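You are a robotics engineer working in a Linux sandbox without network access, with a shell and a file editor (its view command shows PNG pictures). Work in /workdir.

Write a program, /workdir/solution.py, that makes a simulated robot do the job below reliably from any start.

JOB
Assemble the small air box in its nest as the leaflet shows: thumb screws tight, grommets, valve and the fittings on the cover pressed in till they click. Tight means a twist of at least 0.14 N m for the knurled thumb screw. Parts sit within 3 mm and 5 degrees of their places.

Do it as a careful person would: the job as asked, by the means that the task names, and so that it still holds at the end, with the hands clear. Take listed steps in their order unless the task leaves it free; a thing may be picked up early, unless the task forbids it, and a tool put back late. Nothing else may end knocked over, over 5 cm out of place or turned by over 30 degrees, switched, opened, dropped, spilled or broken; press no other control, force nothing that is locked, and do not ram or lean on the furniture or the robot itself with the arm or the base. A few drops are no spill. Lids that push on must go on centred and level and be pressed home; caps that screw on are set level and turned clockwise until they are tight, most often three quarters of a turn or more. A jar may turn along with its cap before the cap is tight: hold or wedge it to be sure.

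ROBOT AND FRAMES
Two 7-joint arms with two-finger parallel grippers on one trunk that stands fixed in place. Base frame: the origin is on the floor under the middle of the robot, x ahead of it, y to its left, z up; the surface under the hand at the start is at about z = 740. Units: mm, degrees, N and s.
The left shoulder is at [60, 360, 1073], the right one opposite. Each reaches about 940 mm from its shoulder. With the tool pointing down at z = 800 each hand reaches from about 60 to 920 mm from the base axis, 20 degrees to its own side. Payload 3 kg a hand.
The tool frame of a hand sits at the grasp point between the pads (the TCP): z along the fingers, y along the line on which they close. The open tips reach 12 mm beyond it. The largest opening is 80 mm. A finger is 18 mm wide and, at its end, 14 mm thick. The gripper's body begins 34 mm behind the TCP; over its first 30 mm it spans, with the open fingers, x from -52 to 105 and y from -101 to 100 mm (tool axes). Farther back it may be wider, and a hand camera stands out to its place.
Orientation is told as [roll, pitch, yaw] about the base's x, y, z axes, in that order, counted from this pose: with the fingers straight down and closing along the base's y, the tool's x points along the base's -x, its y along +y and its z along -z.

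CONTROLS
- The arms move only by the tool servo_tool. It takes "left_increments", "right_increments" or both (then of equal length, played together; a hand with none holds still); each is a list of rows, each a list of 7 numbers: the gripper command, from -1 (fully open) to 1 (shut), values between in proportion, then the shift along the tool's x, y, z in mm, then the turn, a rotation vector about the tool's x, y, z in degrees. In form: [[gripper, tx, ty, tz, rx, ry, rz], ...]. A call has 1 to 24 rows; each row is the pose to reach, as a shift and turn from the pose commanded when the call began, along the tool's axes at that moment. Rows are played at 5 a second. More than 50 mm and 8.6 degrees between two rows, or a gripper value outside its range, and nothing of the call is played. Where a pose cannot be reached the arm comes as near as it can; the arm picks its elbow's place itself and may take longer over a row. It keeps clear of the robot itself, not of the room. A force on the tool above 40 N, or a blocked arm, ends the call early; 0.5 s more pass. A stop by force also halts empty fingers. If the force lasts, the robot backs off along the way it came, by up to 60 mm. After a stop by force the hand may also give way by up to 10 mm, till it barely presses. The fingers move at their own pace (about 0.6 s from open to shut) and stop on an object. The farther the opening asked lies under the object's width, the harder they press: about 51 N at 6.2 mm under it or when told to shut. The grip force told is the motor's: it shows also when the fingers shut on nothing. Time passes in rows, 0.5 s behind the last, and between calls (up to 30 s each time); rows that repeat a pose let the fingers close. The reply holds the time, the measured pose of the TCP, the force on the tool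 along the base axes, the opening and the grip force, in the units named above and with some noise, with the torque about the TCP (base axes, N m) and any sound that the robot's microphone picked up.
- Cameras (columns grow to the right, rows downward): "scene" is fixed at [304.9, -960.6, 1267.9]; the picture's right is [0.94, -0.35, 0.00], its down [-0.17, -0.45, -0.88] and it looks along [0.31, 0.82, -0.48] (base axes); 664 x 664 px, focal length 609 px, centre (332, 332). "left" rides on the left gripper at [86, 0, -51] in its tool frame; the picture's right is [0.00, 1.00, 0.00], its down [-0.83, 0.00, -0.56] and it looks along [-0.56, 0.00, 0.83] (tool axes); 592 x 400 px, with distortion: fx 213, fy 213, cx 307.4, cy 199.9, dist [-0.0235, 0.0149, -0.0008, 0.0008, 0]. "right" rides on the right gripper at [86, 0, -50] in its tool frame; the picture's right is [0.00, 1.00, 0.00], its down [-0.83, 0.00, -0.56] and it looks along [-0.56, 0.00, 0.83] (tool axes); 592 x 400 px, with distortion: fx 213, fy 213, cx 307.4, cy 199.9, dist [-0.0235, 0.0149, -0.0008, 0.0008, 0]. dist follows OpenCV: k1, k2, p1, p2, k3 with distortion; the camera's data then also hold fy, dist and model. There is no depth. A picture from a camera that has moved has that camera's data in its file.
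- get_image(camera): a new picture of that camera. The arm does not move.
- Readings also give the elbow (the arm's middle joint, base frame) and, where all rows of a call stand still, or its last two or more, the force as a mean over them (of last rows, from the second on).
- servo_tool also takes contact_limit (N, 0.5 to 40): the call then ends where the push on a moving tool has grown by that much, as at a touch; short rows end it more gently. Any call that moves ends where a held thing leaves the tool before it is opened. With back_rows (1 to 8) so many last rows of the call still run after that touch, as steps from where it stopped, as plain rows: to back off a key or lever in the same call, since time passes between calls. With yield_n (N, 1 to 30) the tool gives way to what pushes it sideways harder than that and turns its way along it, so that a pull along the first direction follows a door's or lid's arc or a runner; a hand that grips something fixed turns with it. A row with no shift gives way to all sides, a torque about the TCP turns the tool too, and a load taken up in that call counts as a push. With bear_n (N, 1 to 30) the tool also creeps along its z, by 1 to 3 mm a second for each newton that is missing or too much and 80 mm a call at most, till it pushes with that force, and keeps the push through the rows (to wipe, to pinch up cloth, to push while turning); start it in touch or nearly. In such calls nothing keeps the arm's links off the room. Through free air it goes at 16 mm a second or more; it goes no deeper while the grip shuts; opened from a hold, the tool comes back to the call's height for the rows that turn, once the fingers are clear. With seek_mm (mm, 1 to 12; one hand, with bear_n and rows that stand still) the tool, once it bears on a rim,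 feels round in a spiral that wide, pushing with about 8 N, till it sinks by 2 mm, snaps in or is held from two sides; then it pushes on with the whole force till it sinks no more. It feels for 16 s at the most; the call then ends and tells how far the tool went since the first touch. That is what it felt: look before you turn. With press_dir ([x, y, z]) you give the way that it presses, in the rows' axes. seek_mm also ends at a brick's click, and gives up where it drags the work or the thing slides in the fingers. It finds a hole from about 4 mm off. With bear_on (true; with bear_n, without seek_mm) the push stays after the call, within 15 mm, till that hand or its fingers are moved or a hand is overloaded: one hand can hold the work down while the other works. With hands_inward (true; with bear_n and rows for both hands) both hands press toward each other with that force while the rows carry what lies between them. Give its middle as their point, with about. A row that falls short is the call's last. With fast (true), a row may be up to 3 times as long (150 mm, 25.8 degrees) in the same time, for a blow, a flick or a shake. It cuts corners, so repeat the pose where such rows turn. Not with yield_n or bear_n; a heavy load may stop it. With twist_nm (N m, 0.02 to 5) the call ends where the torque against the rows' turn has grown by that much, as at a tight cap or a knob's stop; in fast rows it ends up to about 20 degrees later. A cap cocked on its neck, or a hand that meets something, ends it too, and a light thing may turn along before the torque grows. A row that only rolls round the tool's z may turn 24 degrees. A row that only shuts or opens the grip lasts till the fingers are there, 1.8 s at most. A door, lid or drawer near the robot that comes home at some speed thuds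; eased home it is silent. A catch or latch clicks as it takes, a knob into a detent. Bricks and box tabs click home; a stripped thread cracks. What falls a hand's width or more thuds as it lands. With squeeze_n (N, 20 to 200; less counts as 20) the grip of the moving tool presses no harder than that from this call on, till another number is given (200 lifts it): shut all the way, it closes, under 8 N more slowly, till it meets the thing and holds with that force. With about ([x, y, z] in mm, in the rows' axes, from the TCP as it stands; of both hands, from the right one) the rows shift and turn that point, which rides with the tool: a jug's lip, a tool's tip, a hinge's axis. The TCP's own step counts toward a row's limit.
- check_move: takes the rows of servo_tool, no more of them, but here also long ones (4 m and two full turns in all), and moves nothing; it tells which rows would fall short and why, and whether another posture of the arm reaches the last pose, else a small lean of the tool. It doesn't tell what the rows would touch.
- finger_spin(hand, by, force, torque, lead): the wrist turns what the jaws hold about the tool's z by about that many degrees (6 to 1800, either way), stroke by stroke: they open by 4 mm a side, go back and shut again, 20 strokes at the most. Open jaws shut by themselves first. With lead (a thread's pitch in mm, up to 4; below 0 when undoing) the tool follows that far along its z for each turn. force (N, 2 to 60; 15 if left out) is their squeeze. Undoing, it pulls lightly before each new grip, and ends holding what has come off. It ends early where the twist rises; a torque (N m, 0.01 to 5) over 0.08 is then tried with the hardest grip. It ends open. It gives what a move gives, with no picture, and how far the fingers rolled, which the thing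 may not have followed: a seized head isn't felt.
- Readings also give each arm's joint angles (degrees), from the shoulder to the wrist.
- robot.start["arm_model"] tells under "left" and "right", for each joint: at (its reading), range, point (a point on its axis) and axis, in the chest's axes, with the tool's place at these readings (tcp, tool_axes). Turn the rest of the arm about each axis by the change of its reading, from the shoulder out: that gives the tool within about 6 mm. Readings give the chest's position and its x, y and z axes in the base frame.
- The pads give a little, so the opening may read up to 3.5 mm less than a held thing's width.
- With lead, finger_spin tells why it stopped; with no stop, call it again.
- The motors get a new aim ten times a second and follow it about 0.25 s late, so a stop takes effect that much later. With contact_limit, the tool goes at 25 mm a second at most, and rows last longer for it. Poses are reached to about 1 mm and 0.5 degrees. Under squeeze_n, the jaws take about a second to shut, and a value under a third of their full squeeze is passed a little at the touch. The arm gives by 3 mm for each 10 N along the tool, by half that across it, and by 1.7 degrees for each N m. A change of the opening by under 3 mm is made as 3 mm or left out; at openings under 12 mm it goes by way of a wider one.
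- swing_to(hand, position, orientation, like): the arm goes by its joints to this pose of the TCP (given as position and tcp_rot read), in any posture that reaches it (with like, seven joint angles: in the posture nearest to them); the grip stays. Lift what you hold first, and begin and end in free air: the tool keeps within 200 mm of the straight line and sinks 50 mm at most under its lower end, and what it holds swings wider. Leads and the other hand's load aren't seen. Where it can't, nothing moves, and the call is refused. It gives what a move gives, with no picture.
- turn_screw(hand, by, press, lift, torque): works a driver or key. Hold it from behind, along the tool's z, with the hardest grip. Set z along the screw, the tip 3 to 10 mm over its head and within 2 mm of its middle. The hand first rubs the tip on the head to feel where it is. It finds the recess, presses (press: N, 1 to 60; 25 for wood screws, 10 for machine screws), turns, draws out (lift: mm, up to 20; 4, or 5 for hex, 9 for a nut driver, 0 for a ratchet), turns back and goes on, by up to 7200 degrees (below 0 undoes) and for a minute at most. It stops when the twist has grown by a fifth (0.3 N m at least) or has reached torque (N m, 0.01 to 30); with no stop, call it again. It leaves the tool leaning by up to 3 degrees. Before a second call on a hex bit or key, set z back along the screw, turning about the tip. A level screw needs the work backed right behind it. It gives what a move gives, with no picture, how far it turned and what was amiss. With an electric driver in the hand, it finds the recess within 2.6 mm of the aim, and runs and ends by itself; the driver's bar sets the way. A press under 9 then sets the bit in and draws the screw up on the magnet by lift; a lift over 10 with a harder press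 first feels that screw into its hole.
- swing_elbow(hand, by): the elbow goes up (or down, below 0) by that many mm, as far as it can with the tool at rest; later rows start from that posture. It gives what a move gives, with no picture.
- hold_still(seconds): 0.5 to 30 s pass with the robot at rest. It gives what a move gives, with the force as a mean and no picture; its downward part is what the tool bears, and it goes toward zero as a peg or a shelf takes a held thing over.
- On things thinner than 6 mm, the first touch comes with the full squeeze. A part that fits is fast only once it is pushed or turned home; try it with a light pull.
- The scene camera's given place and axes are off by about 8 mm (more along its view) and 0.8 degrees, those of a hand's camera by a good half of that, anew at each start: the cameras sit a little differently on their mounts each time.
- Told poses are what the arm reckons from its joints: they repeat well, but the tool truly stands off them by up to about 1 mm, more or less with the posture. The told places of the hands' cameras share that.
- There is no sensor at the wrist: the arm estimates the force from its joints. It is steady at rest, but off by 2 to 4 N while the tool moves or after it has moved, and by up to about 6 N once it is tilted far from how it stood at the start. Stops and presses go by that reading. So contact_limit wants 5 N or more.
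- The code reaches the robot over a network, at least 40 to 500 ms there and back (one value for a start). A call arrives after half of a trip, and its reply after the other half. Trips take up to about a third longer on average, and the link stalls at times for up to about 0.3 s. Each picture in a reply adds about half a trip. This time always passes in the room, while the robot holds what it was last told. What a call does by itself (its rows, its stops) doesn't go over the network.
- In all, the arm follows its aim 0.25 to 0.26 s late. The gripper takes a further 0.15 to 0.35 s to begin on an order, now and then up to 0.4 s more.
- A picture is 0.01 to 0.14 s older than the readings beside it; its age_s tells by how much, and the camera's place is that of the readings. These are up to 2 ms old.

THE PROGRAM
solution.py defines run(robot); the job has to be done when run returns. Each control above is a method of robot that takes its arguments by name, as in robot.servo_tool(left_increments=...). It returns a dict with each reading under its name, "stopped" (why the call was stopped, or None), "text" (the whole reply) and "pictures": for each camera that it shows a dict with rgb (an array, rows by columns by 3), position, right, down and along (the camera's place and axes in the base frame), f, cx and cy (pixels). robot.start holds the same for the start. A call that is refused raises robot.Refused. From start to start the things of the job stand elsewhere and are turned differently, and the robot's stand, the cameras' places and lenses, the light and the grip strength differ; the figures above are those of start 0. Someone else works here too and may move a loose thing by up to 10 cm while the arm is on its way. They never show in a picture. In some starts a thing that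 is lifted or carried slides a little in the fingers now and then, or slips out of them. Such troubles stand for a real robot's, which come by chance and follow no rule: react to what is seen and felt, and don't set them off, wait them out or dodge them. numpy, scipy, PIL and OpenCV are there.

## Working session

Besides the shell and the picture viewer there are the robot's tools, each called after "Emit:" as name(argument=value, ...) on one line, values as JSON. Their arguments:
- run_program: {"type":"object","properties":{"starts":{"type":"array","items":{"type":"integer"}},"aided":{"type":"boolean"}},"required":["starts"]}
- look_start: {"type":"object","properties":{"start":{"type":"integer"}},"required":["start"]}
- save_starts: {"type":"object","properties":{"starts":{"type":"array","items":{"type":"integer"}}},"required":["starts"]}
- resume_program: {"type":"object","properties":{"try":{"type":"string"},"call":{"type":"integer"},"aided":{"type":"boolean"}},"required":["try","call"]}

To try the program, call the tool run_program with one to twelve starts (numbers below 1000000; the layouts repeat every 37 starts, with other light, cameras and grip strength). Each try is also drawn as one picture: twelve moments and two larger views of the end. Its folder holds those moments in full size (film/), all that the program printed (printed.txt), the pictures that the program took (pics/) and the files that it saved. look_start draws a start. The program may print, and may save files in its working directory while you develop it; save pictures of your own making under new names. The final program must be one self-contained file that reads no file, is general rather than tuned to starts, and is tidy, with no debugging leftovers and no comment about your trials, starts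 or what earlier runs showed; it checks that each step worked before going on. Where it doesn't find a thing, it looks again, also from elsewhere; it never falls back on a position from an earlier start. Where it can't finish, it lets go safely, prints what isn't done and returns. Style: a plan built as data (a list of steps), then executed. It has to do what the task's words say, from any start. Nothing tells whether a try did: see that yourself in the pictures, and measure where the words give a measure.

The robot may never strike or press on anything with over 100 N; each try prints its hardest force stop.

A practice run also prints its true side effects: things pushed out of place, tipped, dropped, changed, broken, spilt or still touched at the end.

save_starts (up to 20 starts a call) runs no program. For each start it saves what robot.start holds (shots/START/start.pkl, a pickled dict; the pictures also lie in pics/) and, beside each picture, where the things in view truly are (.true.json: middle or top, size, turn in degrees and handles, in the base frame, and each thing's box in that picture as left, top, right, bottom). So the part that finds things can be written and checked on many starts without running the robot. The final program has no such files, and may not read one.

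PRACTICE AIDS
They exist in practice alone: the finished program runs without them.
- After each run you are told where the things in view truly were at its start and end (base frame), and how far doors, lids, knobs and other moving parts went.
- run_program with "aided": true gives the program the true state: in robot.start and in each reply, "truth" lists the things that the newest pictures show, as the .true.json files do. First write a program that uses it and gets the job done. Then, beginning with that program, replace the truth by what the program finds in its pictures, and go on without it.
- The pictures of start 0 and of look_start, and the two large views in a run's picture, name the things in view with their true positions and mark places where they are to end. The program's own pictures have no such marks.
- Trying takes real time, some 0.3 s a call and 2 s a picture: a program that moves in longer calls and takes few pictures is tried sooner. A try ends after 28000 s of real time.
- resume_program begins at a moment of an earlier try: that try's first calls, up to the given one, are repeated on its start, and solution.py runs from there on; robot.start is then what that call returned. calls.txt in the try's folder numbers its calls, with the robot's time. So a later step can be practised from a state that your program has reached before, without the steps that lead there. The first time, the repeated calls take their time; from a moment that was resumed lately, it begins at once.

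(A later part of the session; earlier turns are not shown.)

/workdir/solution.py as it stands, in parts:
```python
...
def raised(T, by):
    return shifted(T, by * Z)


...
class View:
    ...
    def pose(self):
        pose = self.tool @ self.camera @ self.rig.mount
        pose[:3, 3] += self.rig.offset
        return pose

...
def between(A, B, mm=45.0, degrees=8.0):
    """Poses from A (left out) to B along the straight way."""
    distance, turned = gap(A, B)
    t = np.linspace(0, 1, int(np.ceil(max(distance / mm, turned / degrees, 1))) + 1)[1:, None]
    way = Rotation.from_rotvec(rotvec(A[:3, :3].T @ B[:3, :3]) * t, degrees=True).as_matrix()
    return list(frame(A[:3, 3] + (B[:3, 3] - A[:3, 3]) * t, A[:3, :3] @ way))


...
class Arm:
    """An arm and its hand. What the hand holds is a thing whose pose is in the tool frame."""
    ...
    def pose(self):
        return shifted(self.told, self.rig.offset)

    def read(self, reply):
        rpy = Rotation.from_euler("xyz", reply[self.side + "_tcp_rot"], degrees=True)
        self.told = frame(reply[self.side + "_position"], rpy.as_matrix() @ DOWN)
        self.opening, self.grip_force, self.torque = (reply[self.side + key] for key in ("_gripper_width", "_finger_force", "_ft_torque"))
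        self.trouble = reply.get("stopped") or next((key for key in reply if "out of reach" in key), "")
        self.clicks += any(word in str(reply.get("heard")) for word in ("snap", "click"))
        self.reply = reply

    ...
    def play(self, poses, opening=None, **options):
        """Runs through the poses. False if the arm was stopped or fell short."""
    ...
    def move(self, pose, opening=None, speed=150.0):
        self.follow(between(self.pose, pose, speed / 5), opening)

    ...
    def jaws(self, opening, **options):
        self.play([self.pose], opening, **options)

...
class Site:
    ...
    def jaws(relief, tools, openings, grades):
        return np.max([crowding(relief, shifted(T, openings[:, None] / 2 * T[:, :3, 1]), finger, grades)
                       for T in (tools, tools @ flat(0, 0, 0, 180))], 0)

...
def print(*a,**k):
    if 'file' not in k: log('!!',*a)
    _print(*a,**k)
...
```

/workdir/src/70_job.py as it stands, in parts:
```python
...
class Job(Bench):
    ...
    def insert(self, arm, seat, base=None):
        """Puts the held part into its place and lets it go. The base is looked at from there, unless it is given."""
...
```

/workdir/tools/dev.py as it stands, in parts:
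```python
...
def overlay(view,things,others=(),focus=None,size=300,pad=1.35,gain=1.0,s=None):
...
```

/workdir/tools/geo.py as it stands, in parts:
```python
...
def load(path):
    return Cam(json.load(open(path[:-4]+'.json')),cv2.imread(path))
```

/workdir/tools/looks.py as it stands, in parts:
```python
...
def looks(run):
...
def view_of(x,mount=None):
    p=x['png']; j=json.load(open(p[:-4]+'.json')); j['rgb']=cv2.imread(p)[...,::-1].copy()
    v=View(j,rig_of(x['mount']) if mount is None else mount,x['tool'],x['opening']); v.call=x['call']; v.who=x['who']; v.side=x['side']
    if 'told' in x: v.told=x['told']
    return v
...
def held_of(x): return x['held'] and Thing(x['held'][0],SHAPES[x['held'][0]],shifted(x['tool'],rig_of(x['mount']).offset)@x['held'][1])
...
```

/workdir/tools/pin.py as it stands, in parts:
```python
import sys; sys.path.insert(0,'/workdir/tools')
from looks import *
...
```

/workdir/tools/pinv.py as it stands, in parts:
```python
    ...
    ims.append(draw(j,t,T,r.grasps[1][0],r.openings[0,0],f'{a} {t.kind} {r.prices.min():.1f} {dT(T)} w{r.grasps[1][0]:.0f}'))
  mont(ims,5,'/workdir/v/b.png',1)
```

View /workdir/runs/027_start0/film.png

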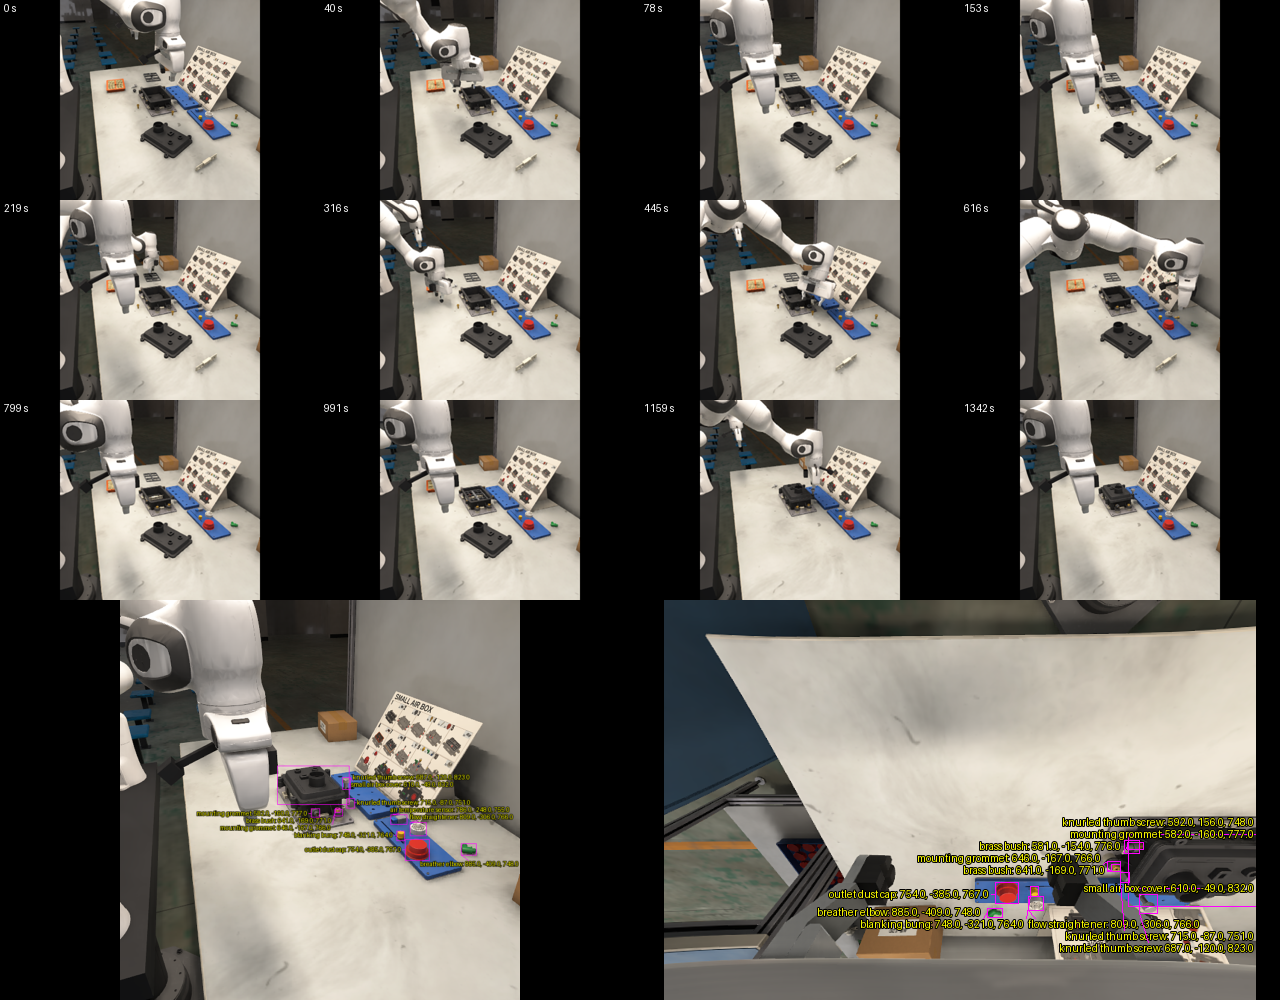

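```bash
cd /workdir && for s in 9 16 31; do echo "=== $s"; cut -c1-170 runs/027_start$s/log.txt | grep -v "sighted\|STEP\|mounts\|leaflet\|press, top\|  insert\|set_down\|heard snap\|bear(30\|released at \[-\?11[789]" | sed 's/the commanded pose is now.*//' | awk 'NR<=125' | tail -n +2 > /tmp/l$s; done; head -100 /tmp/l9 | tail -82; echo ....; tail -42 /tmp/l16 | head -30; echo ....; head -62 /tmp/l31
```

```text
=== 9
=== 16
=== 31
[162 260s]     bear(8,) d[0.1 0.  0. ] z787.4 F[-2.9  2.9  7.7]
[173 280s]   measured grommet[633.9 298.2 749. ] t0 s0.44 local [-348.7   74.     9. ] moved 0.2 0 (was s0.46)
[173 280s]   way L w22/36 u0y180-d0y-90 t0 (0.1/0.1)
[181 296s]     feel 2.0 z761.5 xy[ 0.5 -0.9] touch
[184 299s]     load [ 0.1 -0.1  1.2] [-0.4  2.4  0. ] s0.34 w18.4 gf2.7
[186 300s]      stopped: stopped in row 7 (left hand): the held thing left the tool; 
[186 303s] !! fit_part: the left arm stopped: stopped in row 7 (left hand): the held thing left the tool; 
[188 304s]     load [ 0.  -0.3  1.8] [ 0.3 -0.8 -0. ] s0.32 w18.4 gf1.7
[190 312s]     feel 0.5 z763.0 xy[ 0.3 -0.4] 
[192 315s]   released at [  50.5 -239.6   -1.5] tilt 0.3
[201 328s]   measured grommet[ 318.8 -100.5  749. ] t0 s0.55 local [  50.1 -240.9    9. ] moved 2.0 0 (was s0.32)
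[201 328s]   way L w22/36 u0y-135-d0y-90 t0 (0.1/0.1)
[208 339s]     feel 0.3 z759.8 xy[0.1 0.3] 
[211 343s] !! fit_part: the grommet is not in the hand
[214 346s]   search grommet [318.8 -99.2 803. ]
[231 368s]   stock(8 views): grommet[318.7 -99.9 749. ] t0 s0.68 | missing ['screw']
[241 397s]   measured grommet[318.8 -99.7 749. ] t0 s0.57 local [  49.3 -240.9    9. ] moved 0.2 0 (was s0.68)
[241 397s]   way L w22/36 u0y120-d0y-90 t0 (0.1/0.1)
[248 411s]     feel 0.4 z759.9 xy[-0.  -0.5] 
[251 414s]     load [-0.   0.1  7.6] [-0.1  3.9  0. ] s0.33 w18.4 gf1.6
[254 421s]     load [-0.  -0.1 -0.2] [ 0.2  0.6 -0. ] s0.32 w19.4 gf7.3
[258 427s]     feel 7.0 z793.2 xy[-0.1  0.4] touch
[259 427s]      stopped: stopped in row 3 (left hand): it sank and bears again, or is held from two sides; 
[259 433s]     bear(20, 3){'seek_mm': 3} d[ -0.2   4.5 -10. ] z783.2 F[-0.4 -0.5  2.5]
[261 435s]   released at [113.6  34.3  16.2] tilt 1.0
[264 439s]     feel 12.3 z795.3 xy[-0.1  0.4] touch
[277 462s]   measured bush[739.1 164.3 752.5] t0 s0.63 local [-214.8  179.3   12.5] moved 0.2 0 (was s0.42)
[277 462s]   way L w13/27 d0y-45-d0y-90 t0 (0.1/0.1)
[284 474s]     feel -0.3 z766.2 xy[-0.1  0.1] 
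[287 477s]     load [-0.3 -0.1 -0.3] [ 0.   0.4 -0. ] s0.59 w12.9 gf28.9
[290 481s]     load [-0.1 -0.1  0. ] [ 0.2 -1.4 -0. ] s0.43 w12.9 gf28.6
[293 483s]     load [ 0.1  0.4 -0.1] [-0.4 -0.6  0. ] s0.45 w12.9 gf28.5
[297 488s]     feel 9.0 z799.2 xy[-0.1 -0.3] touch
[298 488s]      stopped: stopped in row 3 (left hand): it sank and bears again, or is held from two sides; 
[298 494s]     bear(10, 3){'seek_mm': 3} d[ -0.8   1.2 -11.5] z787.7 F[ 0.5 -0.5  1.8]
[303 502s]     feel 3.9 z795.4 xy[-0.3 -0.7] touch
[304 504s]     bear(12, 8) d[ 0.1  0.1 -0.2] z795.2 F[-4.2  2.6 13.7]
[315 527s]   measured bush[ 702.  -170.5  755.4] t0 s0.58 local [120.  142.3  15.4] moved 0.3 0 (was s0.43)
[315 527s]   way R w13/27 d0y-45-u0y90 t0 (0.3/0.3)
[323 542s]     feel 0.2 z773.7 xy[ 0.1 -0.2] 
[326 544s]     load [-0.4  0.1 -0.3] [ 0.  -1.7  0. ] s0.61 w12.6 gf29.1
[329 550s]     load [-0.  -0.4  0.4] [ 0.3  1.2 -0. ] s0.54 w12.6 gf28.5
[333 554s]     load [-0.1 -0.   0.1] [ 0.1  0.4 -0. ] s0.53 w12.6 gf28.3
[337 559s]     feel 8.5 z803.8 xy[0.7 0.9] touch
[338 559s]      stopped: stopped in row 3 (right hand): it sank and bears again, or is held from two sides; 
[338 568s]     bear(10, 3){'seek_mm': 3} d[ -0.6   1.8 -16.3] z787.5 F[ 1.9  0.8 -1.3]
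[340 570s]   released at [116.4 -34.   16.4] tilt 0.4
[343 575s]     feel 4.0 z795.5 xy[-0.2  0.1] touch
[344 578s]     bear(12, 8) d[ 0.3  0.1 -0.1] z795.4 F[-2.5 -3.  12.5]
[355 598s]   measured bush[787.1  50.2 745.8] t80 s0.47 local [-100.7  227.3    5.8] moved 0.4 1 (was s0.47)
[355 598s]   way L w13/21 d10y-15-d10y120 t80 (2.7/2.7) > R w13/27 u35y120-d45y75 t0 (0.6/1.2)
[361 616s]     feel 0.2 z758.3 xy[0.1 0.1] 
[364 619s]     load [-0.1  0.  -0.7] [0.  3.1 0.3] s0.48 w12.2 gf26.8
[368 630s]     feel 2.1 z757.9 xy[-0.1  0.1] touch
[370 632s]   released at [  60.5 -234.     3.6] tilt 79.6
[379 653s]   measured bush[ 319.7 -100.7  745.8] t80 s0.60 local [  50.3 -240.     5.8] moved 0.5 1 (was s0.48)
[379 653s]   way R w13/27 u35y120-d45y75 t0 (0.6/1.2)
[386 665s]     feel -0.1 z756.4 xy[ 0.  -0.5] 
[389 668s]     load [-0.1  0.4 -0.3] [ 0.3 -0.6 -0.3] s0.62 w12.6 gf28.8
[392 674s]     load [ 0.2 -0.9  0.4] [-0.   0.7  0. ] s0.48 w12.6 gf28.6
[396 680s]     feel 9.1 z798.9 xy[ 0.2 -0.2] touch
[397 680s]      stopped: stopped in row 3 (right hand): it sank and bears again, or is held from two sides; 
[397 687s]     bear(10, 3){'seek_mm': 3} d[ 2.6  2.3 -8.7] z790.2 F[ 0.6 -1.9 -0.5]
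[399 689s]   released at [115.3  36.2  24.2] tilt 0.1
[402 697s]     feel 3.9 z795.4 xy[-0.1 -0.7] touch
[403 699s]     bear(12, 8) d[ 0.3  0.1 -0.1] z795.3 F[-5.5 -2.3 12.2]
[413 718s]   measured baffle[643.3 181.1 743.3] t75 s0.29 local [-231.6   83.5    3.3] moved 3.1 8 (was s0.38)
[413 718s] !! fit_part: the baffle is not where it was thought to be
[414 720s]   search baffle [642.7 181.4 746.3]
[430 740s]   measured valve[597.7 243.4 747.8] t90 s0.48 local [-293.9   37.9    7.8] moved 0.5 0 (was s0.50)
[430 740s]   measured screw[645.2 124.2 746.4] t75 s0.49 local [-174.7   85.4    6.4] moved 1.2 0 (was s0.46)
[430 740s]   stock(8 views): baffle[611.8 250.5 747.2] t90 s0.38 | missing ['screw']
[436 758s]   measured baffle[611.6 250.9 748.6] t90 s0.35 local [-301.4   51.8    8.6] moved 1.5 0 (was s0.38)
[436 758s]   way L* w22/36 d2y-82-d2y8 t90 (0.8/4.8)
[442 770s]     feel 7.0 z761.9 xy[ 0.5 -0.7] touch
[442 770s] !! fit_part: the hand met something on its way to the baffle
[451 785s]   measured baffle[611.6 250.  748. ] t90 s0.37 local [-300.5   51.8    8. ] moved 1.0 0 (was s0.35)
[451 785s]   way L* w22/36 d1y-81-d1y-81 t90 (0.8/4.6)
[457 799s]     feel 7.2 z761.5 xy[0.1 1. ] touch
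[457 799s] !! fit_part: the hand met something on its way to the baffle
[466 813s]   measured baffle[611.9 250.2 748.3] t90 s0.37 local [-300.7   52.1    8.3] moved 0.4 0 (was s0.37)
[466 813s]   way L* w22/36 u2y98-u2y-172 t90 (0.8/4.8)
....
[426 700s]   stock(8 views): elbow[ 794.  -146.5  758.4] t0 s0.32 | missing ['bush', 'screw']
[433 714s]       right hand out of reach, approached as far as the arm can row 9 (row 9: joint 1 at its end (1 is at the shoulder); short by 4.0 mm and 2.0 degrees)
[433 717s] !! fit_part: the right arm stopped: right hand out of reach, approached as far as the arm can
[434 718s]   search bush [ 675.4 -284.8  752.5]
[450 740s]   measured cap[ 778.9 -350.8  753.1] t0 s0.34 local [448.5 171.3  13.1] moved 2.5 1 (was s0.44)
[450 740s]   measured elbow[ 799.5 -145.5  758.9] t0 s0.20 local [243.2 191.6  18.9] moved 5.6 0 (was s0.32)
[450 740s]   stock(8 views): | missing ['bush', 'screw', 'elbow']
[466 769s]   measured cover[ 524.6 -154.2  766.9] t0 s0.51 local [252.2 -83.2  26.9] moved 2.5 0 (was s0.53)
[466 769s]   measured sensor[602.5 -28.8 763.5] t32 s0.30 local [126.7  -5.5  23.5] moved 0.3 2 (was s0.31)
[466 769s]   measured screw[740.8 -57.5 749.1] t90 s0.31 local [155.2 132.8   9.1] moved 1.1 2 (was s0.31)
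[466 769s]   stock(8 views): | missing ['bush', 'screw', 'elbow']
[473 782s]       right hand out of reach, approached as far as the arm can row 9 (row 9: joint 1 at its end (1 is at the shoulder); short by 5.0 mm and 2.0 degrees)
[473 786s] !! fit_part: the right arm stopped: right hand out of reach, approached as far as the arm can
[474 787s]   search bush [ 675.4 -284.8  752.5]
[491 812s]   measured cap[ 778.6 -346.4  753.1] t0 s0.37 local [444.1 171.   13.1] moved 5.3 1 (was s0.44)
[491 812s]   stock(8 views): | missing ['bush', 'screw', 'elbow']
[507 838s]   measured cover[ 524.7 -154.4  766.8] t0 s0.51 local [252.4 -83.2  26.8] moved 2.5 0 (was s0.53)
[507 838s]   measured sensor[602.6 -28.5 763.4] t28 s0.30 local [126.4  -5.4  23.4] moved 0.5 6 (was s0.31)
[507 838s]   measured screw[741.1 -57.6 748.9] t90 s0.31 local [155.4 133.1   8.9] moved 1.0 1 (was s0.31)
[507 838s]   stock(8 views): elbow[ 793.9 -146.4  758.6] t0 s0.30 | missing ['bush', 'screw']
[514 851s]       right hand out of reach, approached as far as the arm can row 9 (row 9: joint 1 at its end (1 is at the shoulder); short by 4.0 mm and 2.0 degrees)
[514 854s] !! fit_part: the right arm stopped: right hand out of reach, approached as far as the arm can
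[515 855s]   search bush [ 675.4 -284.8  752.5]
[531 877s]   measured cap[ 778.5 -347.7  753.1] t0 s0.31 local [445.4 170.9  13.1] moved 4.1 1 (was s0.44)
[531 877s]   measured elbow[ 791.6 -146.7  759.1] t0 s0.19 local [244.3 183.8  19.1] moved 2.3 0 (was s0.30)
[531 877s]   stock(8 views): | missing ['bush', 'screw', 'elbow']
[547 904s]   measured cover[ 524.6 -154.3  766.8] t0 s0.50 local [252.3 -83.2  26.8] moved 2.6 0 (was s0.53)
[547 904s]   measured sensor[602.6 -28.8 763.4] t34 s0.25 local [126.7  -5.4  23.4] moved 0.2 2 (was s0.31)
[547 904s]   measured screw[742.1 -57.9 749.4] t90 s0.30 local [155.6 134.2   9.4] moved 0.8 0 (was s0.31)
[547 904s]   stock(8 views): sensor[786.5 -99.2 753.7] t0 s0.30 | missing ['bush', 'screw', 'elbow']
....
[98 183s]   measured grommet[716.6 316.  757.8] t0 s0.58 local [-365.9  107.1   17.8] moved 0.3 0 (was s0.57)
[98 183s]   way L w22/36 u0y-150-d0y-90 t0 (0.1/0.1)
[102 192s]     feel -0.1 z768.3 xy[-0.2 -0.2] 
[105 195s]     load [ 0.1  0.8 -0.2] [-0.1 -0.2 -0. ] s0.29 w17.1 gf5.1
[108 201s]     load [-0.2  0.4 -0.1] [-0.6  0.6  0. ] s0.36 w17.1 gf5.7
[112 205s]     load [-0.2 -0.1 -0.2] [-0.7  1.2  0. ] s0.37 w17.1 gf4.6
[116 212s]     feel 1.9 z779.1 xy[ 0.1 -0.2] touch
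[121 221s]     feel 5.8 z788.8 xy[-0.  -0.2] touch
[133 245s]   measured grommet[800.6 243.5 749. ] t180 s0.37 local [-293.3  191.     9. ] moved 0.2 0 (was s0.63)
[133 245s]   way L w13/27 d30y30-u44y-150 t90 (1.9/4.4) > R w22/36 d30y-150-u60y-105 t0 (0.5/1.6)
[135 255s] !! fit_part: the grommet has moved
[142 267s]   measured grommet[795.1 134.5 749. ] t180 s0.55 local [-184.3  185.4    9. ] moved 0.4 0 (was s0.61)
[142 267s]   way L w13/27 d30y-60-u44y-150 t90 (1.9/4.4) > R w22/36 d30y-150-u60y-105 t0 (0.5/1.6)
[148 287s]     feel -0.4 z763.8 xy[-0.   0.2] 
[151 290s]     load [-0.2 -0.5 -0.6] [ 0.1  1.4 -0. ] s0.34 w9.9 gf5.6
[154 300s]     feel 5.1 z759.4 xy[-0.1  0. ] touch
[156 302s]   released at [ -85.8 -207.7   14. ] tilt 106.1
[164 322s]   measured grommet[402.9  35.3 748.9] t63 s0.56 local [ -85.5 -206.9    8.9] moved 8.6 43 (was s0.34)
[164 322s]   way R w22/36 u41y30-d22y90 t0 (0.6/0.8)
[172 340s]     feel -0.0 z756.8 xy[-0.2  0.1] 
[175 343s]     load [-0.3 -0.2 -0.3] [-0.5 -0.5  0.3] s0.39 w18.6 gf3.0
[177 345s]      stopped: stopped in row 9 (right hand): the held thing left the tool; 
[177 348s] !! fit_part: the right arm stopped: stopped in row 9 (right hand): the held thing left the tool; 
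[179 349s]     load [0.  0.6 0.2] [ 0.3  6.3 -0.1] s0.46 w18.3 gf2.8
[181 358s]     feel 1.1 z759.5 xy[-0.2  0.4] 
[183 361s]   released at [ -90.7 -200.1   -0.9] tilt 0.0
[191 375s]   measured grommet[407.8  42.7 749. ] t0 s0.57 local [ -93. -202.    9.] moved 3.1 0 (was s0.46)
[191 375s]   way R w22/36 d0y45-u0y90 t0 (0.1/0.1)
[199 392s]     feel -0.4 z759.1 xy[ 0.1 -0. ] 
[202 395s]     load [-0.  -0.1  0.7] [0.  3.7 0. ] s0.35 w18.6 gf4.4
[205 401s]     load [0.1 0.1 4.2] [-0.3 -2.3  0. ] s0.40 w18.6 gf3.2
[206 401s]      stopped: stopped in row 1 (right hand): the held thing left the tool; 
[206 402s] !! fit_part: the right arm stopped: stopped in row 1 (right hand): the held thing left the tool; 
[208 403s]     load [-0.1  0.6  0.4] [-1.  1.  0.] s0.41 w18.3 gf1.9
[211 414s]     feel 1.4 z763.8 xy[0.9 0.2] 
[213 416s]   released at [ -90.4 -198.9   -0.6] tilt 0.2
[221 431s]   measured grommet[411.1  39.5 749. ] t0 s0.62 local [ -89.7 -198.7    9. ] moved 0.9 0 (was s0.41)
[221 431s]   way R w22/36 d0y30-u0y90 t0 (0.1/0.1)
[229 448s]     feel -0.2 z759.3 xy[-0.5 -0.5] 
[232 451s]     load [-0.1  0.5 -0.3] [-0.4  3.8  0.1] s0.25 w18.6 gf2.2
[235 457s]     load [-0.1 -0.1 -0.2] [-0.2 -1.7  0. ] s0.34 w18.6 gf2.9
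[239 464s]     feel 1.7 z779.0 xy[ 0.4 -0.5] touch
[244 472s]     feel 5.7 z788.7 xy[0.7 0.1] touch
[255 495s]   measured grommet[801.7 242.8 749. ] t180 s0.00 local [-292.6  192.1    9. ] moved 1.3 0 (was s0.37)
[255 495s] !! fit_part: the grommet is not where it was thought to be
[256 498s]   search grommet [800.6 243.5 749. ]
[272 522s]   measured grid[709.6 233.6 744.1] t0 s0.52 local [-283.5  100.     4.1] moved 0.5 0 (was s0.49)
[272 522s]   measured valve[744.6 184.3 747.7] t90 s0.47 local [-234.1  135.     7.7] moved 0.7 0 (was s0.50)
[272 522s]   measured bung[740.  147.6 759.2] t0 s0.53 local [-197.5  130.3   19.2] moved 0.8 0 (was s0.61)
[272 522s]   measured screw[818.4 187.4 750.7] t90 s0.53 local [-237.2  208.8   10.7] moved 0.7 0 (was s0.57)
[272 522s]   stock(8 views): grommet[876.7 287.4 749. ] t180 s0.62 | missing []
[279 537s]   measured grommet[876.9 287.2 749. ] t180 s0.53 local [-336.9  267.3    9. ] moved 0.3 0 (was s0.62)
[279 537s]   way L w13/27 d30y-30-u44y-150 t90 (1.9/4.4) > R w22/36 d30y-150-u60y-105 t0 (0.5/1.6)
[286 558s]     feel 0.0 z764.2 xy[-0.6 -0.2] 
[289 561s]     load [ 2.1  0.1 -0.5] [ 0.  13.7 -0. ] s0.39 w9.9 gf5.6
[292 570s]     feel 4.3 z758.3 xy[-0.1 -0.2] touch
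[294 573s]   released at [ -85.6 -207.8   13. ] tilt 90.0
[302 593s]   measured grommet[406.9  38.8 754. ] t145 s0.38 local [ -89.1 -202.9   14. ] moved 3.3 125 (was s0.39)
[302 593s]   way L w22/36 u47y-140-d8y30 t90 (0.8/0.9) > R w22/36 d30y-150-u60y-105 t0 (0.5/1.6)
[310 622s]     feel 0.3 z756.6 xy[0.3 0. ] 
[313 626s]     load [ 0.1  0.  -2.2] [0.  8.2 0.1] s0.39 w17.4 gf2.9
[317 637s]     feel 4.0 z760.9 xy[-0.4 -0.4] touch
```

```bash
cd /workdir && cat > /tmp/a.py <<'E'
import sys; sys.path.insert(0,'/workdir/tools')
from looks import *
ims=[]
for run,cs in (('027_start0',(109,139,142,145,226,230)),('027_start31',(151,175,205,289,313,105)),('027_start7',(181,206,210,249,341,112))):
  L=looks(run)
  for c in cs:
    x=[x for x in L if x['call']<=c][-1]; v=view_of(x); h=held_of(x)
    im=overlay(v,[],focus=h,size=260,pad=2.0,gain=1.6); cv2.putText(im,f'{c} w{x["opening"]}',(5,20),0,.6,(0,0,255),2); ims.append(im)
cv2.imwrite('/workdir/v/b.png',np.vstack([np.hstack(ims[i:i+6]) for i in range(0,len(ims),6)]))
E
python3 /tmp/a.py
```

```text
(no output)
```

View /workdir/v/b.png

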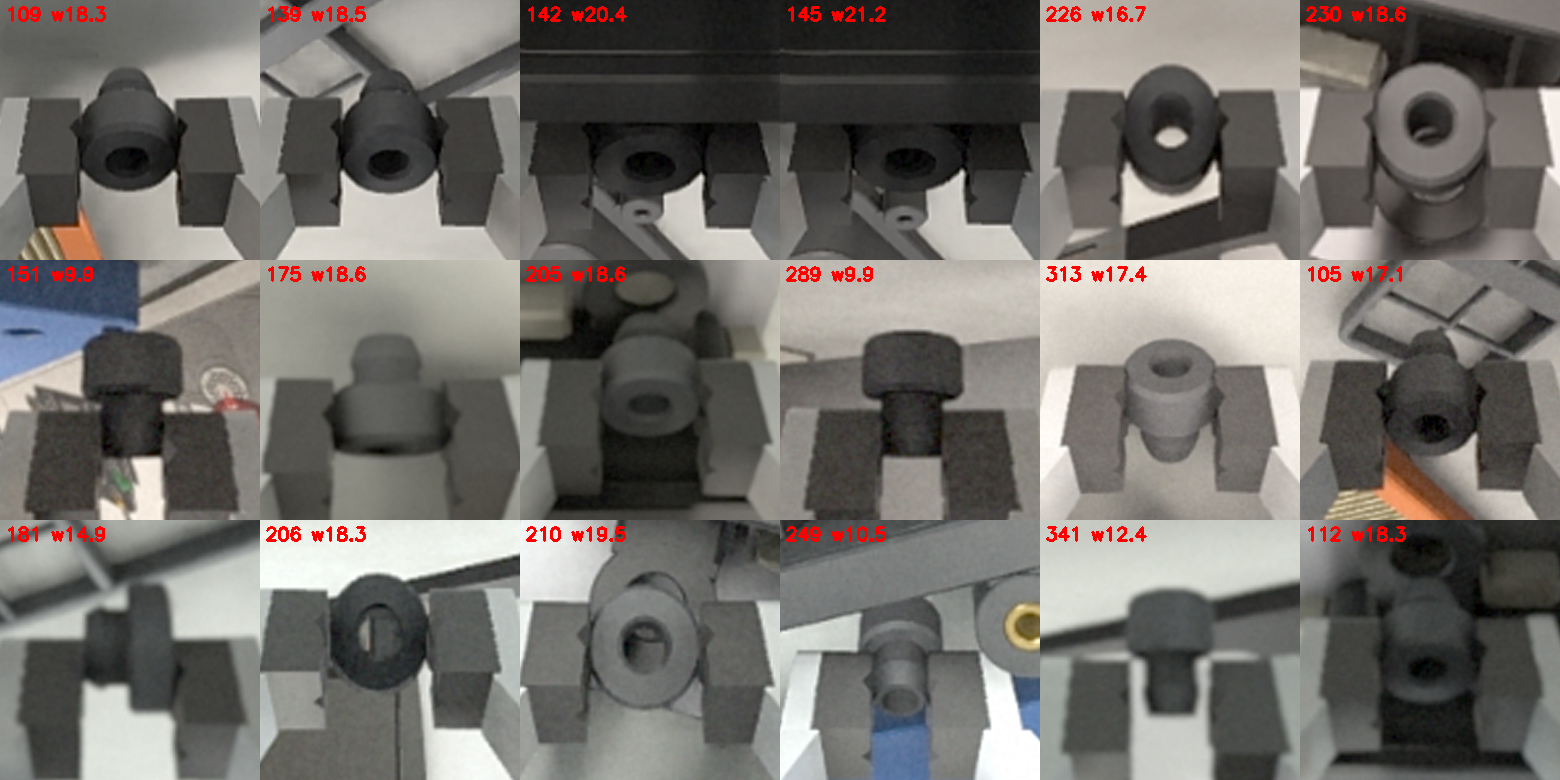

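```bash
cd /workdir && cat src/20_shape.py | sed -n 1,150p; cat > exp/pop.py <<'E'

import pickle
np.set_printoptions(precision=1,suppress=True,linewidth=200)
def run(robot):
    d=pickle.load(open('/workdir/runs/027_start0/state11.pkl','rb'))
    robot.start={**d['start'],**robot.start}
    R=Arm(robot,'right'); R.asked=0
    def show(tag):
        r=R.reply; h=r.get('heard'); s=r.get('stopped')
        p=robot.get_image(camera='right'); t=p.get('truth') or []
        t=t['things'] if isinstance(t,dict) else t
        print(tag,R.pose[:3,3],np.array(r['right_force']),h,(s or '')[:60],[(x['name'].split()[-1][:4],*x['centre']) for x in t if abs(x['centre'][0]-610)<90 and abs(x['centre'][1]+50)<140 and x['centre'][2]>758])
    show('start'); top=R.pose
    R.play(between(R.pose,raised(top,852-top[2,3]),2.2),contact_limit=6); show('852')
    for z in (849,847,846,845.2,844.6):
        R.play([raised(top,z-top[2,3])]*2); show(z)
    R.jaws(35); show('open')
    R.read(robot.hold_still(seconds=2)); show('still')
    for k in range(2):
        R.read(robot.finger_spin(hand='right',by=200,force=15,torque=0.18,lead=0.8)); show('spin')
E
cat src/[1-7]*.py exp/pop.py > solution.py; python3 -c "import solution"
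```

```text
# -------------------------------------------------------------------- shapes

class Piece:
    """A convex body between two polygons. It hides and blocks if solid, and shows edges if drawn."""

    def __init__(self, low, high, at=(0, 0), T=np.eye(4), solid=True, drawn=True, hole=False, colour=None):
        self.low, self.high = place(T, low + (*at, 0)), place(T, high + (*at, 0))
        self.solid, self.drawn, self.hole, self.colour = solid and not hole, drawn, hole, colour
        self.up = T[:3, 2]
        self.sides = unit(np.cross(np.roll(self.low, -1, 0) - self.low, self.high - self.low))
        self.normals = np.vstack([self.sides, self.up, -self.up])
        self.offsets = np.sum(self.normals * np.vstack([self.low, self.high[0], self.low[0]]), 1)

    def depth(self, points):
        return np.min(self.offsets - points @ self.normals.T, axis=1)

    def wire(self):
        """The corners, and points along the long edges."""
        edges = self.edges(30)
        return np.vstack([self.low, self.high, edges[edges[:, -1] > 20, :3]])

    def edges(self, step):
        """Rows of point, tangent, the two faces' normals and the length that each stands for."""
        up = np.broadcast_to(self.up, self.low.shape)
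        sets = [(self.high, np.roll(self.high, -1, 0), up, up if self.hole else self.sides)]
        if not self.hole:
            sets += [(self.low, np.roll(self.low, -1, 0), -up, self.sides),
                     (self.low, self.high, np.roll(self.sides, 1, 0), self.sides)]
        a, b, n1, n2 = map(np.vstack, zip(*sets))
        length = np.linalg.norm(b - a, axis=1)
        count = np.maximum(1, (length / step + 0.43).astype(int))
        i = np.repeat(np.arange(len(a)), count)
        t = np.concatenate([(np.arange(n) + 0.5) / n for n in count])[:, None]
        return np.c_[a[i] + (b - a)[i] * t, unit(b - a)[i], n1[i], n2[i], (length / count)[i]]

    def surface(self, step):
        """Rows of point and normal, spread over the faces."""
        def spread(a, b, count):
            return a + (b - a) * np.linspace(0, 1, count)[:, None, None]

        def count(a, b):
            return int(np.linalg.norm(a - b, axis=-1).max() / step) + 2

        rows = []
        for i, normal in enumerate(self.sides):
            a, b = np.array([self.low[i], self.high[i]]), np.array([self.low[i - len(self.low) + 1],
                                                                     self.high[i - len(self.low) + 1]])
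            rims = spread(a, b, count(a, b))[:-1]
            rows.append((spread(rims[:, 0], rims[:, 1], count(*a)), normal))
        rims = np.vstack([wall[[0, -1]].transpose(1, 0, 2) for wall, _ in rows])
        for rim, normal in ((rims[:, 0], -self.up), (rims[:, 1], self.up)):
            rows.append((spread(rim, rim.mean(0), count(rim, rim.mean(0))), normal))
        rows = np.vstack([np.c_[p.reshape(-1, 3), np.tile(n, (p.size // 3, 1))] for p, n in rows])
        cells = np.c_[np.round(rows[:, :3] / (0.8 * step)), np.round(rows[:, 3:] @ self.up)]
        return rows[np.sort(np.unique(cells, axis=0, return_index=True)[1])]


def rod(z0, z1, d0, d1=None, sides=24, **options):
    """A cylinder or cone, by its heights and diameters."""
    a = (np.arange(sides) + 0.5) * 2 * np.pi / sides
    ring = np.c_[np.cos(a), np.sin(a), 0 * a] / (1 + np.cos(np.pi / sides))
    return Piece(ring * d0 + z0 * Z, ring * (d1 or d0) + z1 * Z, **options)


def slab(z0, z1, lx, ly, corner=0.0, taper=0.0, **options):
    """A block, by its heights and sides; its corners may be round and its top smaller."""
    def outline(less, z):
        points = []
        for k, sign in enumerate(((1, 1), (-1, 1), (-1, -1), (1, -1))):
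            for a in np.radians(90 * k + np.linspace(0, 90, 5 if corner else 1)):
                middle = np.multiply(sign, (lx / 2 - corner - less, ly / 2 - corner - less))
                points.append((middle[0] + corner * np.cos(a), middle[1] + corner * np.sin(a), z))
        return np.array(points)
    return Piece(outline(0, z0), outline(taper, z1), **options)


def bore(z, d, deep=30, **options):
    return rod(z - deep, z, d, hole=True, **options)


def window(z, lx, ly, corner=0.0, deep=1, **options):
    return slab(z - deep, z, lx, ly, corner, hole=True, **options)


def lathe(*steps):
    """Rods stacked along z; each step is (height of its top, diameter[, top diameter])."""
    return [rod(z0, *step) for z0, step in zip([0] + [s[0] for s in steps], steps)]


ALONG_X = frame(R=turn(Y, 90))          # lays a piece's z along x; its "at" is then (-z, y)


class Shape:
    """A rigid thing: samples of its edges and its surface, and the planes that bound it."""

    def __init__(self, pieces, step=2.0):
        self.solids, self.holes = [p for p in pieces if p.solid], [p for p in pieces if p.hole]
        self.normals = np.vstack([p.normals for p in self.solids])
        self.offsets = np.concatenate([p.offsets for p in self.solids])
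        self.firsts = np.cumsum([0] + [len(p.offsets) for p in self.solids[:-1]])
        drawn = [(p, p.edges(step)) for p in pieces if p.drawn]
        rows = np.vstack([e for _, e in drawn])
        holes = np.concatenate([[p.hole] * len(e) for p, e in drawn])
        keep = self.depth(rows[:, :3] + 0.2 * unit(rows[:, 6:9] + rows[:, 9:12])) < 0
        for a, b in ((6, 9), (9, 6)):       # where pieces join flush there is no edge
            keep &= holes | (self.depth(rows[:, :3] + 0.4 * rows[:, a:a + 3] - 0.1 * rows[:, b:b + 3]) < 0) \
                | (np.sum(rows[:, 6:9] * rows[:, 9:12], 1) > 0.8)
        self.points, self.tangents, self.face1, self.face2, self.lengths = np.split(rows[keep], [3, 6, 9, 12], 1)
        self.lengths = self.lengths[:, 0]
        self.sharp = holes[keep] | (np.sum(self.face1 * self.face2, 1) < 0.8)
        faces = [(p, p.surface(max(step, 2.5))) for p in self.solids]
        rows = np.vstack([s for _, s in faces])
        outer = self.depth(rows[:, :3] + 0.3 * rows[:, 3:]) < 0
        self.skin, self.skin_normals = rows[outer, :3], rows[outer, 3:]
        self.skin_colours = np.array([p.colour or "" for p, s in faces for _ in s])[outer]
        self.middle = (self.skin.min(0) + self.skin.max(0)) / 2
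        self.radius = np.linalg.norm(self.skin - self.middle, axis=1).max()

    def depth(self, points):
        """How far points lie inside the shape (below 0: outside)."""
        return np.max([p.depth(points) for p in self.solids], axis=0)

    def blocks(self, points, deeper):
        """Which points lie that deep in the shape, and not in one of its holes."""
        inside = self.depth(points) > deeper
        for hole in self.holes:
            inside[inside] = hole.depth(points[inside]) < -deeper
        return inside

    def hides(self, points, eye, slack=0.3):
        """Which points the shape hides from the eye (both in the shape's frame)."""
        if not len(points):
            return np.zeros(0, bool)
        normals, room = self.normals.astype("f4"), (self.offsets - slack - self.normals @ eye).astype("f4")
        closing = (points - eye).astype("f4") @ normals.T
        t = room / np.where(np.abs(closing) < 1e-6, np.float32(1e-6), closing)
        enter = np.maximum.reduceat(np.where(closing <= -1e-6, t, np.float32(0)), self.firsts, axis=1)
        leave = np.minimum.reduceat(np.where(closing > -1e-6, t, np.float32(1)), self.firsts, axis=1)
        return np.any(enter < leave, axis=1)

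    def outline(self, eye):
        """The edge samples that the eye sees, and which of them are on the silhouette."""
        sight = eye - self.points
        front1, front2 = np.sum(self.face1 * sight, 1) > 0, np.sum(self.face2 * sight, 1) > 0
        i = np.flatnonzero((front1 != front2) | (self.sharp & front1))
        i = i[~self.hides(self.points[i], eye)]
        return i, (front1 != front2)[i]
```

Emit:
resume_program(try="027_start0", call=645, aided=true)

```text
start 0: the program ran to its end; ended at 1193 s after 21 calls; force stops 2, the hardest at 40 N; side effects: none; picture: runs/028_start0/film.png
truly, at the start (base frame, mm): water baffle middle [625.0, -568.0, 751.0], turned -74.0 degrees; support grid middle [715.0, 354.0, 744.0], turned -97.0 degrees; small filter element middle [417.0, 272.0, 758.0], turned -96.0 degrees; small air box cover middle [539.0, -384.0, 769.0], turned 116.0 degrees; brass bush middle [491.0, -80.0, 752.0], turned 118.0 degrees; brass bush middle [933.0, -365.0, 752.0], turned 106.0 degrees; brass bush middle [645.0, -215.0, 752.0], turned 102.0 degrees; flow straightener middle [809.0, -306.0, 766.0], turned -20.0 degrees; mounting grommet middle [715.0, 353.0, 758.0], turned -49.0 degrees; mounting grommet middle [523.0, 140.0, 749.0], turned 106.0 degrees; mounting grommet middle [818.0, -208.0, 759.0], turned 173.0 degrees; knurled thumb screw middle [592.0, 156.0, 748.0], turned -2.0 degrees; knurled thumb screw middle [537.0, 214.0, 748.0], turned 150.0 degrees; knurled thumb screw middle [715.0, -87.0, 751.0], turned 80.0 degrees; knurled thumb screw middle [798.0, -122.0, 765.0], turned -90.0 degrees; drain valve middle [625.0, 108.0, 749.0], turned -91.0 degrees
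truly, at the end (base frame, mm): support grid middle [610.0, -49.0, 778.0], turned 90.0 degrees; small filter element middle [610.0, -50.0, 802.0], turned -90.0 degrees; small air box cover middle [611.0, -51.0, 832.0], turned -90.0 degrees; brass bush middle [404.0, -167.0, 746.0], turned 82.0 degrees; brass bush middle [644.0, -168.0, 771.0], turned -114.0 degrees; brass bush middle [576.0, 68.0, 771.0], turned 156.0 degrees; flow straightener middle [809.0, -306.0, 766.0], turned -20.0 degrees; mounting grommet middle [361.0, -131.0, 749.0], turned 112.0 degrees; mounting grommet middle [577.0, 67.0, 766.0], turned -151.0 degrees; mounting grommet middle [644.0, -169.0, 766.0], turned -143.0 degrees; knurled thumb screw middle [592.0, 156.0, 748.0], turned -2.0 degrees; knurled thumb screw middle [537.0, 214.0, 748.0], turned 151.0 degrees; knurled thumb screw middle [715.0, -87.0, 751.0], turned 80.0 degrees; knurled thumb screw middle [687.0, -121.0, 823.0], turned -100.0 degrees; drain valve middle [588.0, 5.0, 761.0], turned 166.0 degrees; blanking bung middle [748.0, -321.0, 764.0], turned -155.0 degrees
5.1] [-3.7 -3.   1.3] pop  [('baff', 610.0, -31.0, 762.0), ('grid', 610.0, -48.0, 779.0), ('elem', 610.0, -50.0, 802.0), ('cove', 610.0, -50.0, 832.0), ('bush', 645.0, -167.0, 771.0), ('bush', 574.0, 70.0, 769.0), ('grom', 575.0, 68.0, 766.0), ('grom', 645.0, -167.0, 766.0), ('scre', 687.0, -119.0, 824.0), ('valv', 588.0, 6.0, 761.0)]
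845.2 [ 686.7 -118.6  845.1] [-5.3 -5.7  0.8] None  [('baff', 610.0, -32.0, 762.0), ('grid', 610.0, -48.0, 779.0), ('elem', 610.0, -50.0, 802.0), ('cove', 610.0, -50.0, 832.0), ('bush', 645.0, -167.0, 771.0), ('bush', 575.0, 68.0, 771.0), ('grom', 575.0, 68.0, 766.0), ('grom', 645.0, -167.0, 766.0), ('scre', 687.0, -119.0, 824.0), ('valv', 588.0, 6.0, 761.0)]
844.6 [ 686.9 -118.6  845. ] [-6.8 -7.7  3.1] None  [('baff', 610.0, -32.0, 762.0), ('grid', 610.0, -48.0, 779.0), ('elem', 610.0, -50.0, 802.0), ('cove', 611.0, -50.0, 832.0), ('bush', 645.0, -167.0, 771.0), ('bush', 575.0, 68.0, 771.0), ('grom', 575.0, 68.0, 766.0), ('grom', 645.0, -167.0, 766.0), ('scre', 688.0, -119.0, 824.0), ('valv', 588.0, 6.0, 761.0)]
open [ 686.7 -118.8  845. ] [0.  0.1 1.3] None  [('baff', 610.0, -32.0, 762.0), ('grid', 610.0, -49.0, 778.0), ('elem', 610.0, -50.0, 802.0), ('cove', 610.0, -50.0, 832.0), ('bush', 645.0, -167.0, 771.0), ('bush', 575.0, 68.0, 771.0), ('grom', 575.0, 68.0, 766.0), ('grom', 645.0, -167.0, 766.0), ('scre', 687.0, -119.0, 824.0), ('valv', 588.0, 6.0, 761.0)]
still [ 686.7 -118.8  844.9] [0.  0.1 1.3] None  [('baff', 610.0, -32.0, 762.0), ('grid', 610.0, -49.0, 778.0), ('elem', 610.0, -50.0, 802.0), ('cove', 610.0, -50.0, 832.0), ('bush', 645.0, -167.0, 771.0), ('bush', 575.0, 68.0, 771.0), ('grom', 575.0, 68.0, 766.0), ('grom', 645.0, -167.0, 766.0), ('scre', 687.0, -119.0, 824.0), ('valv', 588.0, 6.0, 761.0)]
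spin [ 686.8 -119.   844.8] [-0.1 -0.8  1.4] None  [('baff', 609.0, -32.0, 762.0), ('grid', 610.0, -48.0, 778.0), ('elem', 610.0, -50.0, 802.0), ('cove', 610.0, -50.0, 832.0), ('bush', 644.0, -167.0, 771.0), ('bush', 575.0, 68.0, 771.0), ('grom', 575.0, 68.0, 766.0), ('grom', 644.0, -168.0, 766.0), ('scre', 687.0, -120.0, 823.0), ('valv', 588.0, 6.0, 761.0)]
spin [ 686.2 -118.8  844.2] [-0.2 -1.1  2.7] None  [('baff', 610.0, -32.0, 762.0), ('grid', 610.0, -49.0, 778.0), ('elem', 610.0, -50.0, 802.0), ('cove', 611.0, -51.0, 832.0), ('bush', 644.0, -168.0, 771.0), ('bush', 576.0, 68.0, 771.0), ('grom', 577.0, 67.0, 766.0), ('grom', 644.0, -169.0, 766.0), ('scre', 687.0, -121.0, 823.0), ('valv', 588.0, 5.0, 761.0)]
```

```bash
cd /workdir && cut -c1-420 runs/028_start0/printed.txt | head -5; ls runs/028_start0/pics | tail -12
```

```text
start [ 687.  -117.5  870.7] [ 0.2 -0.9  1.4] None  [('baff', 610.0, -32.0, 762.0), ('grid', 610.0, -50.0, 778.0), ('elem', 610.0, -50.0, 802.0), ('cove', 610.0, -49.0, 832.0), ('bush', 576.0, -168.0, 771.0), ('bush', 645.0, -168.0, 771.0), ('bush', 576.0, 68.0, 771.0), ('grom', 576.0, -168.0, 766.0), ('grom', 576.0, 68.0, 766.0), ('grom', 644.0, -168.0, 766.0), ('scre', 688.0, -118.0, 850.0), ('valv', 588.0, 6.0, 76
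852 [ 686.8 -117.5  851.7] [ 0.  -1.2  2.2] None  [('baff', 610.0, -32.0, 762.0), ('grid', 610.0, -50.0, 778.0), ('elem', 610.0, -50.0, 802.0), ('cove', 610.0, -49.0, 832.0), ('bush', 576.0, -168.0, 771.0), ('bush', 645.0, -168.0, 771.0), ('bush', 576.0, 68.0, 771.0), ('grom', 576.0, -168.0, 766.0), ('grom', 576.0, 68.0, 766.0), ('grom', 644.0, -168.0, 766.0), ('scre', 688.0, -118.0, 831.0), ('valv', 588.0, 6.0, 761.
849 [ 687.  -117.7  849.5] [-0.1  0.   1.8] None  [('baff', 610.0, -32.0, 762.0), ('grid', 610.0, -50.0, 778.0), ('elem', 610.0, -50.0, 802.0), ('cove', 610.0, -49.0, 832.0), ('bush', 576.0, -168.0, 771.0), ('bush', 645.0, -168.0, 771.0), ('bush', 576.0, 68.0, 771.0), ('grom', 576.0, -168.0, 766.0), ('grom', 576.0, 68.0, 766.0), ('grom', 644.0, -168.0, 766.0), ('scre', 688.0, -118.0, 829.0), ('valv', 588.0, 6.0, 761.
847 [ 686.8 -117.4  846.9] [-0.3 -1.1  1.8] None  [('baff', 610.0, -32.0, 762.0), ('grid', 610.0, -50.0, 778.0), ('elem', 610.0, -50.0, 802.0), ('cove', 610.0, -49.0, 832.0), ('bush', 576.0, -168.0, 771.0), ('bush', 645.0, -168.0, 771.0), ('bush', 576.0, 68.0, 771.0), ('grom', 576.0, -168.0, 766.0), ('grom', 576.0, 68.0, 766.0), ('grom', 644.0, -168.0, 766.0), ('scre', 688.0, -118.0, 826.0), ('valv', 588.0, 6.0, 761.
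846 [ 686.6 -118.6  845.1] [-3.7 -3.   1.3] pop  [('baff', 610.0, -31.0, 762.0), ('grid', 610.0, -48.0, 779.0), ('elem', 610.0, -50.0, 802.0), ('cove', 610.0, -50.0, 832.0), ('bush', 645.0, -167.0, 771.0), ('bush', 574.0, 70.0, 769.0), ('grom', 575.0, 68.0, 766.0), ('grom', 645.0, -167.0, 766.0), ('scre', 687.0, -119.0, 824.0), ('valv', 588.0, 6.0, 761.0)]
712_right.json
712_right.png
715_right.json
715_right.png
717_right.json
717_right.png
719_right.json
719_right.png
721_right.json
721_right.png
723_right.json
723_right.png
```

```bash
cd /workdir && python3 - <<'E'
s=open('exp/pop.py').read()
s=s.replace("[(x['name'].split()[-1][:4],*x['centre']) for x in t if abs(x['centre'][0]-610)<90 and abs(x['centre'][1]+50)<140 and x['centre'][2]>758]","' '.join(x['name'].split()[-1][:2]+'%d,%d,%d'%tuple(x['centre']) for x in t if abs(x['centre'][0]-610)<90 and abs(x['centre'][1]+50)<140 and x['centre'][2]>758 and x['name'].split()[-1][:2] in 'sc co bu gr')")
s=s[:s.index("    show('start')")]+"""    top=R.pose
    R.play(between(R.pose,raised(top,848.5-top[2,3]),2.2),contact_limit=6); show('848')
    R.jaws(35); show('open')
    R.move(raised(top,846-top[2,3]))
    R.read(robot.finger_spin(hand='right',by=400,force=15,torque=0.18,lead=0.8)); show('spin')
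"""
open('exp/pop.py','w').write(s)
E
cat src/[1-7]*.py exp/pop.py > solution.py; python3 -c "import solution"
```

```text
(no output)
```

Emit:
resume_program(try="027_start0", call=645, aided=true)

```text
start 0: the program ran to its end; ended at 1176 s after 7 calls; force stops 0; side effects: none; picture: runs/029_start0/film.png
truly, at the start (base frame, mm): water baffle middle [625.0, -568.0, 751.0], turned -74.0 degrees; support grid middle [715.0, 354.0, 744.0], turned -97.0 degrees; small filter element middle [417.0, 272.0, 758.0], turned -96.0 degrees; small air box cover middle [539.0, -384.0, 769.0], turned 116.0 degrees; brass bush middle [491.0, -80.0, 752.0], turned 118.0 degrees; brass bush middle [933.0, -365.0, 752.0], turned 106.0 degrees; brass bush middle [645.0, -215.0, 752.0], turned 102.0 degrees; flow straightener middle [809.0, -306.0, 766.0], turned -20.0 degrees; mounting grommet middle [715.0, 353.0, 758.0], turned -49.0 degrees; mounting grommet middle [523.0, 140.0, 749.0], turned 106.0 degrees; mounting grommet middle [818.0, -208.0, 759.0], turned 173.0 degrees; knurled thumb screw middle [592.0, 156.0, 748.0], turned -2.0 degrees; knurled thumb screw middle [537.0, 214.0, 748.0], turned 150.0 degrees; knurled thumb screw middle [715.0, -87.0, 751.0], turned 80.0 degrees; knurled thumb screw middle [798.0, -122.0, 765.0], turned -90.0 degrees; drain valve middle [625.0, 108.0, 749.0], turned -91.0 degrees
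truly, at the end (base frame, mm): small filter element middle [610.0, -50.0, 802.0], turned -90.0 degrees; small air box cover middle [610.0, -50.0, 832.0], turned -90.0 degrees; brass bush middle [575.0, -168.0, 771.0], turned 28.0 degrees; brass bush middle [644.0, -169.0, 771.0], turned -115.0 degrees; brass bush middle [576.0, 67.0, 771.0], turned 75.0 degrees; flow straightener middle [809.0, -306.0, 766.0], turned -20.0 degrees; mounting grommet middle [576.0, -168.0, 766.0], turned -94.0 degrees; mounting grommet middle [577.0, 68.0, 766.0], turned -151.0 degrees; mounting grommet middle [644.0, -169.0, 766.0], turned -143.0 degrees; knurled thumb screw middle [592.0, 156.0, 748.0], turned -2.0 degrees; knurled thumb screw middle [537.0, 214.0, 748.0], turned 151.0 degrees; knurled thumb screw middle [715.0, -87.0, 751.0], turned 80.0 degrees; knurled thumb screw middle [687.0, -121.0, 823.0], turned -100.0 degrees; blanking bung middle [748.0, -321.0, 764.0], turned -155.0 degrees; air temperature sensor middle [786.0, -248.0, 755.0], turned -90.0 degrees; breather elbow middle [885.0, -409.0, 748.0], turned -125.0 degrees
848 [ 687.1 -117.1  848.9] [ 0.5 -1.6  1.8] None  co610,-49,832 bu576,-168,771 bu645,-168,771 bu576,68,771 gr576,-168,766 gr576,68,766 gr644,-168,766 sc688,-118,828
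open [ 687.1 -117.1  848.8] [ 0.5 -1.5  2.2] None  co610,-49,832 bu576,-168,771 bu645,-168,771 bu576,68,771 gr576,-168,766 gr576,68,766 gr644,-168,766 sc687,-120,824
spin [ 685.6 -119.5  845.1] [0.3 0.  0.9] None  co610,-50,832 bu575,-168,771 bu644,-169,771 bu576,67,771 gr576,-168,766 gr577,68,766 gr644,-169,766 sc687,-121,823
```

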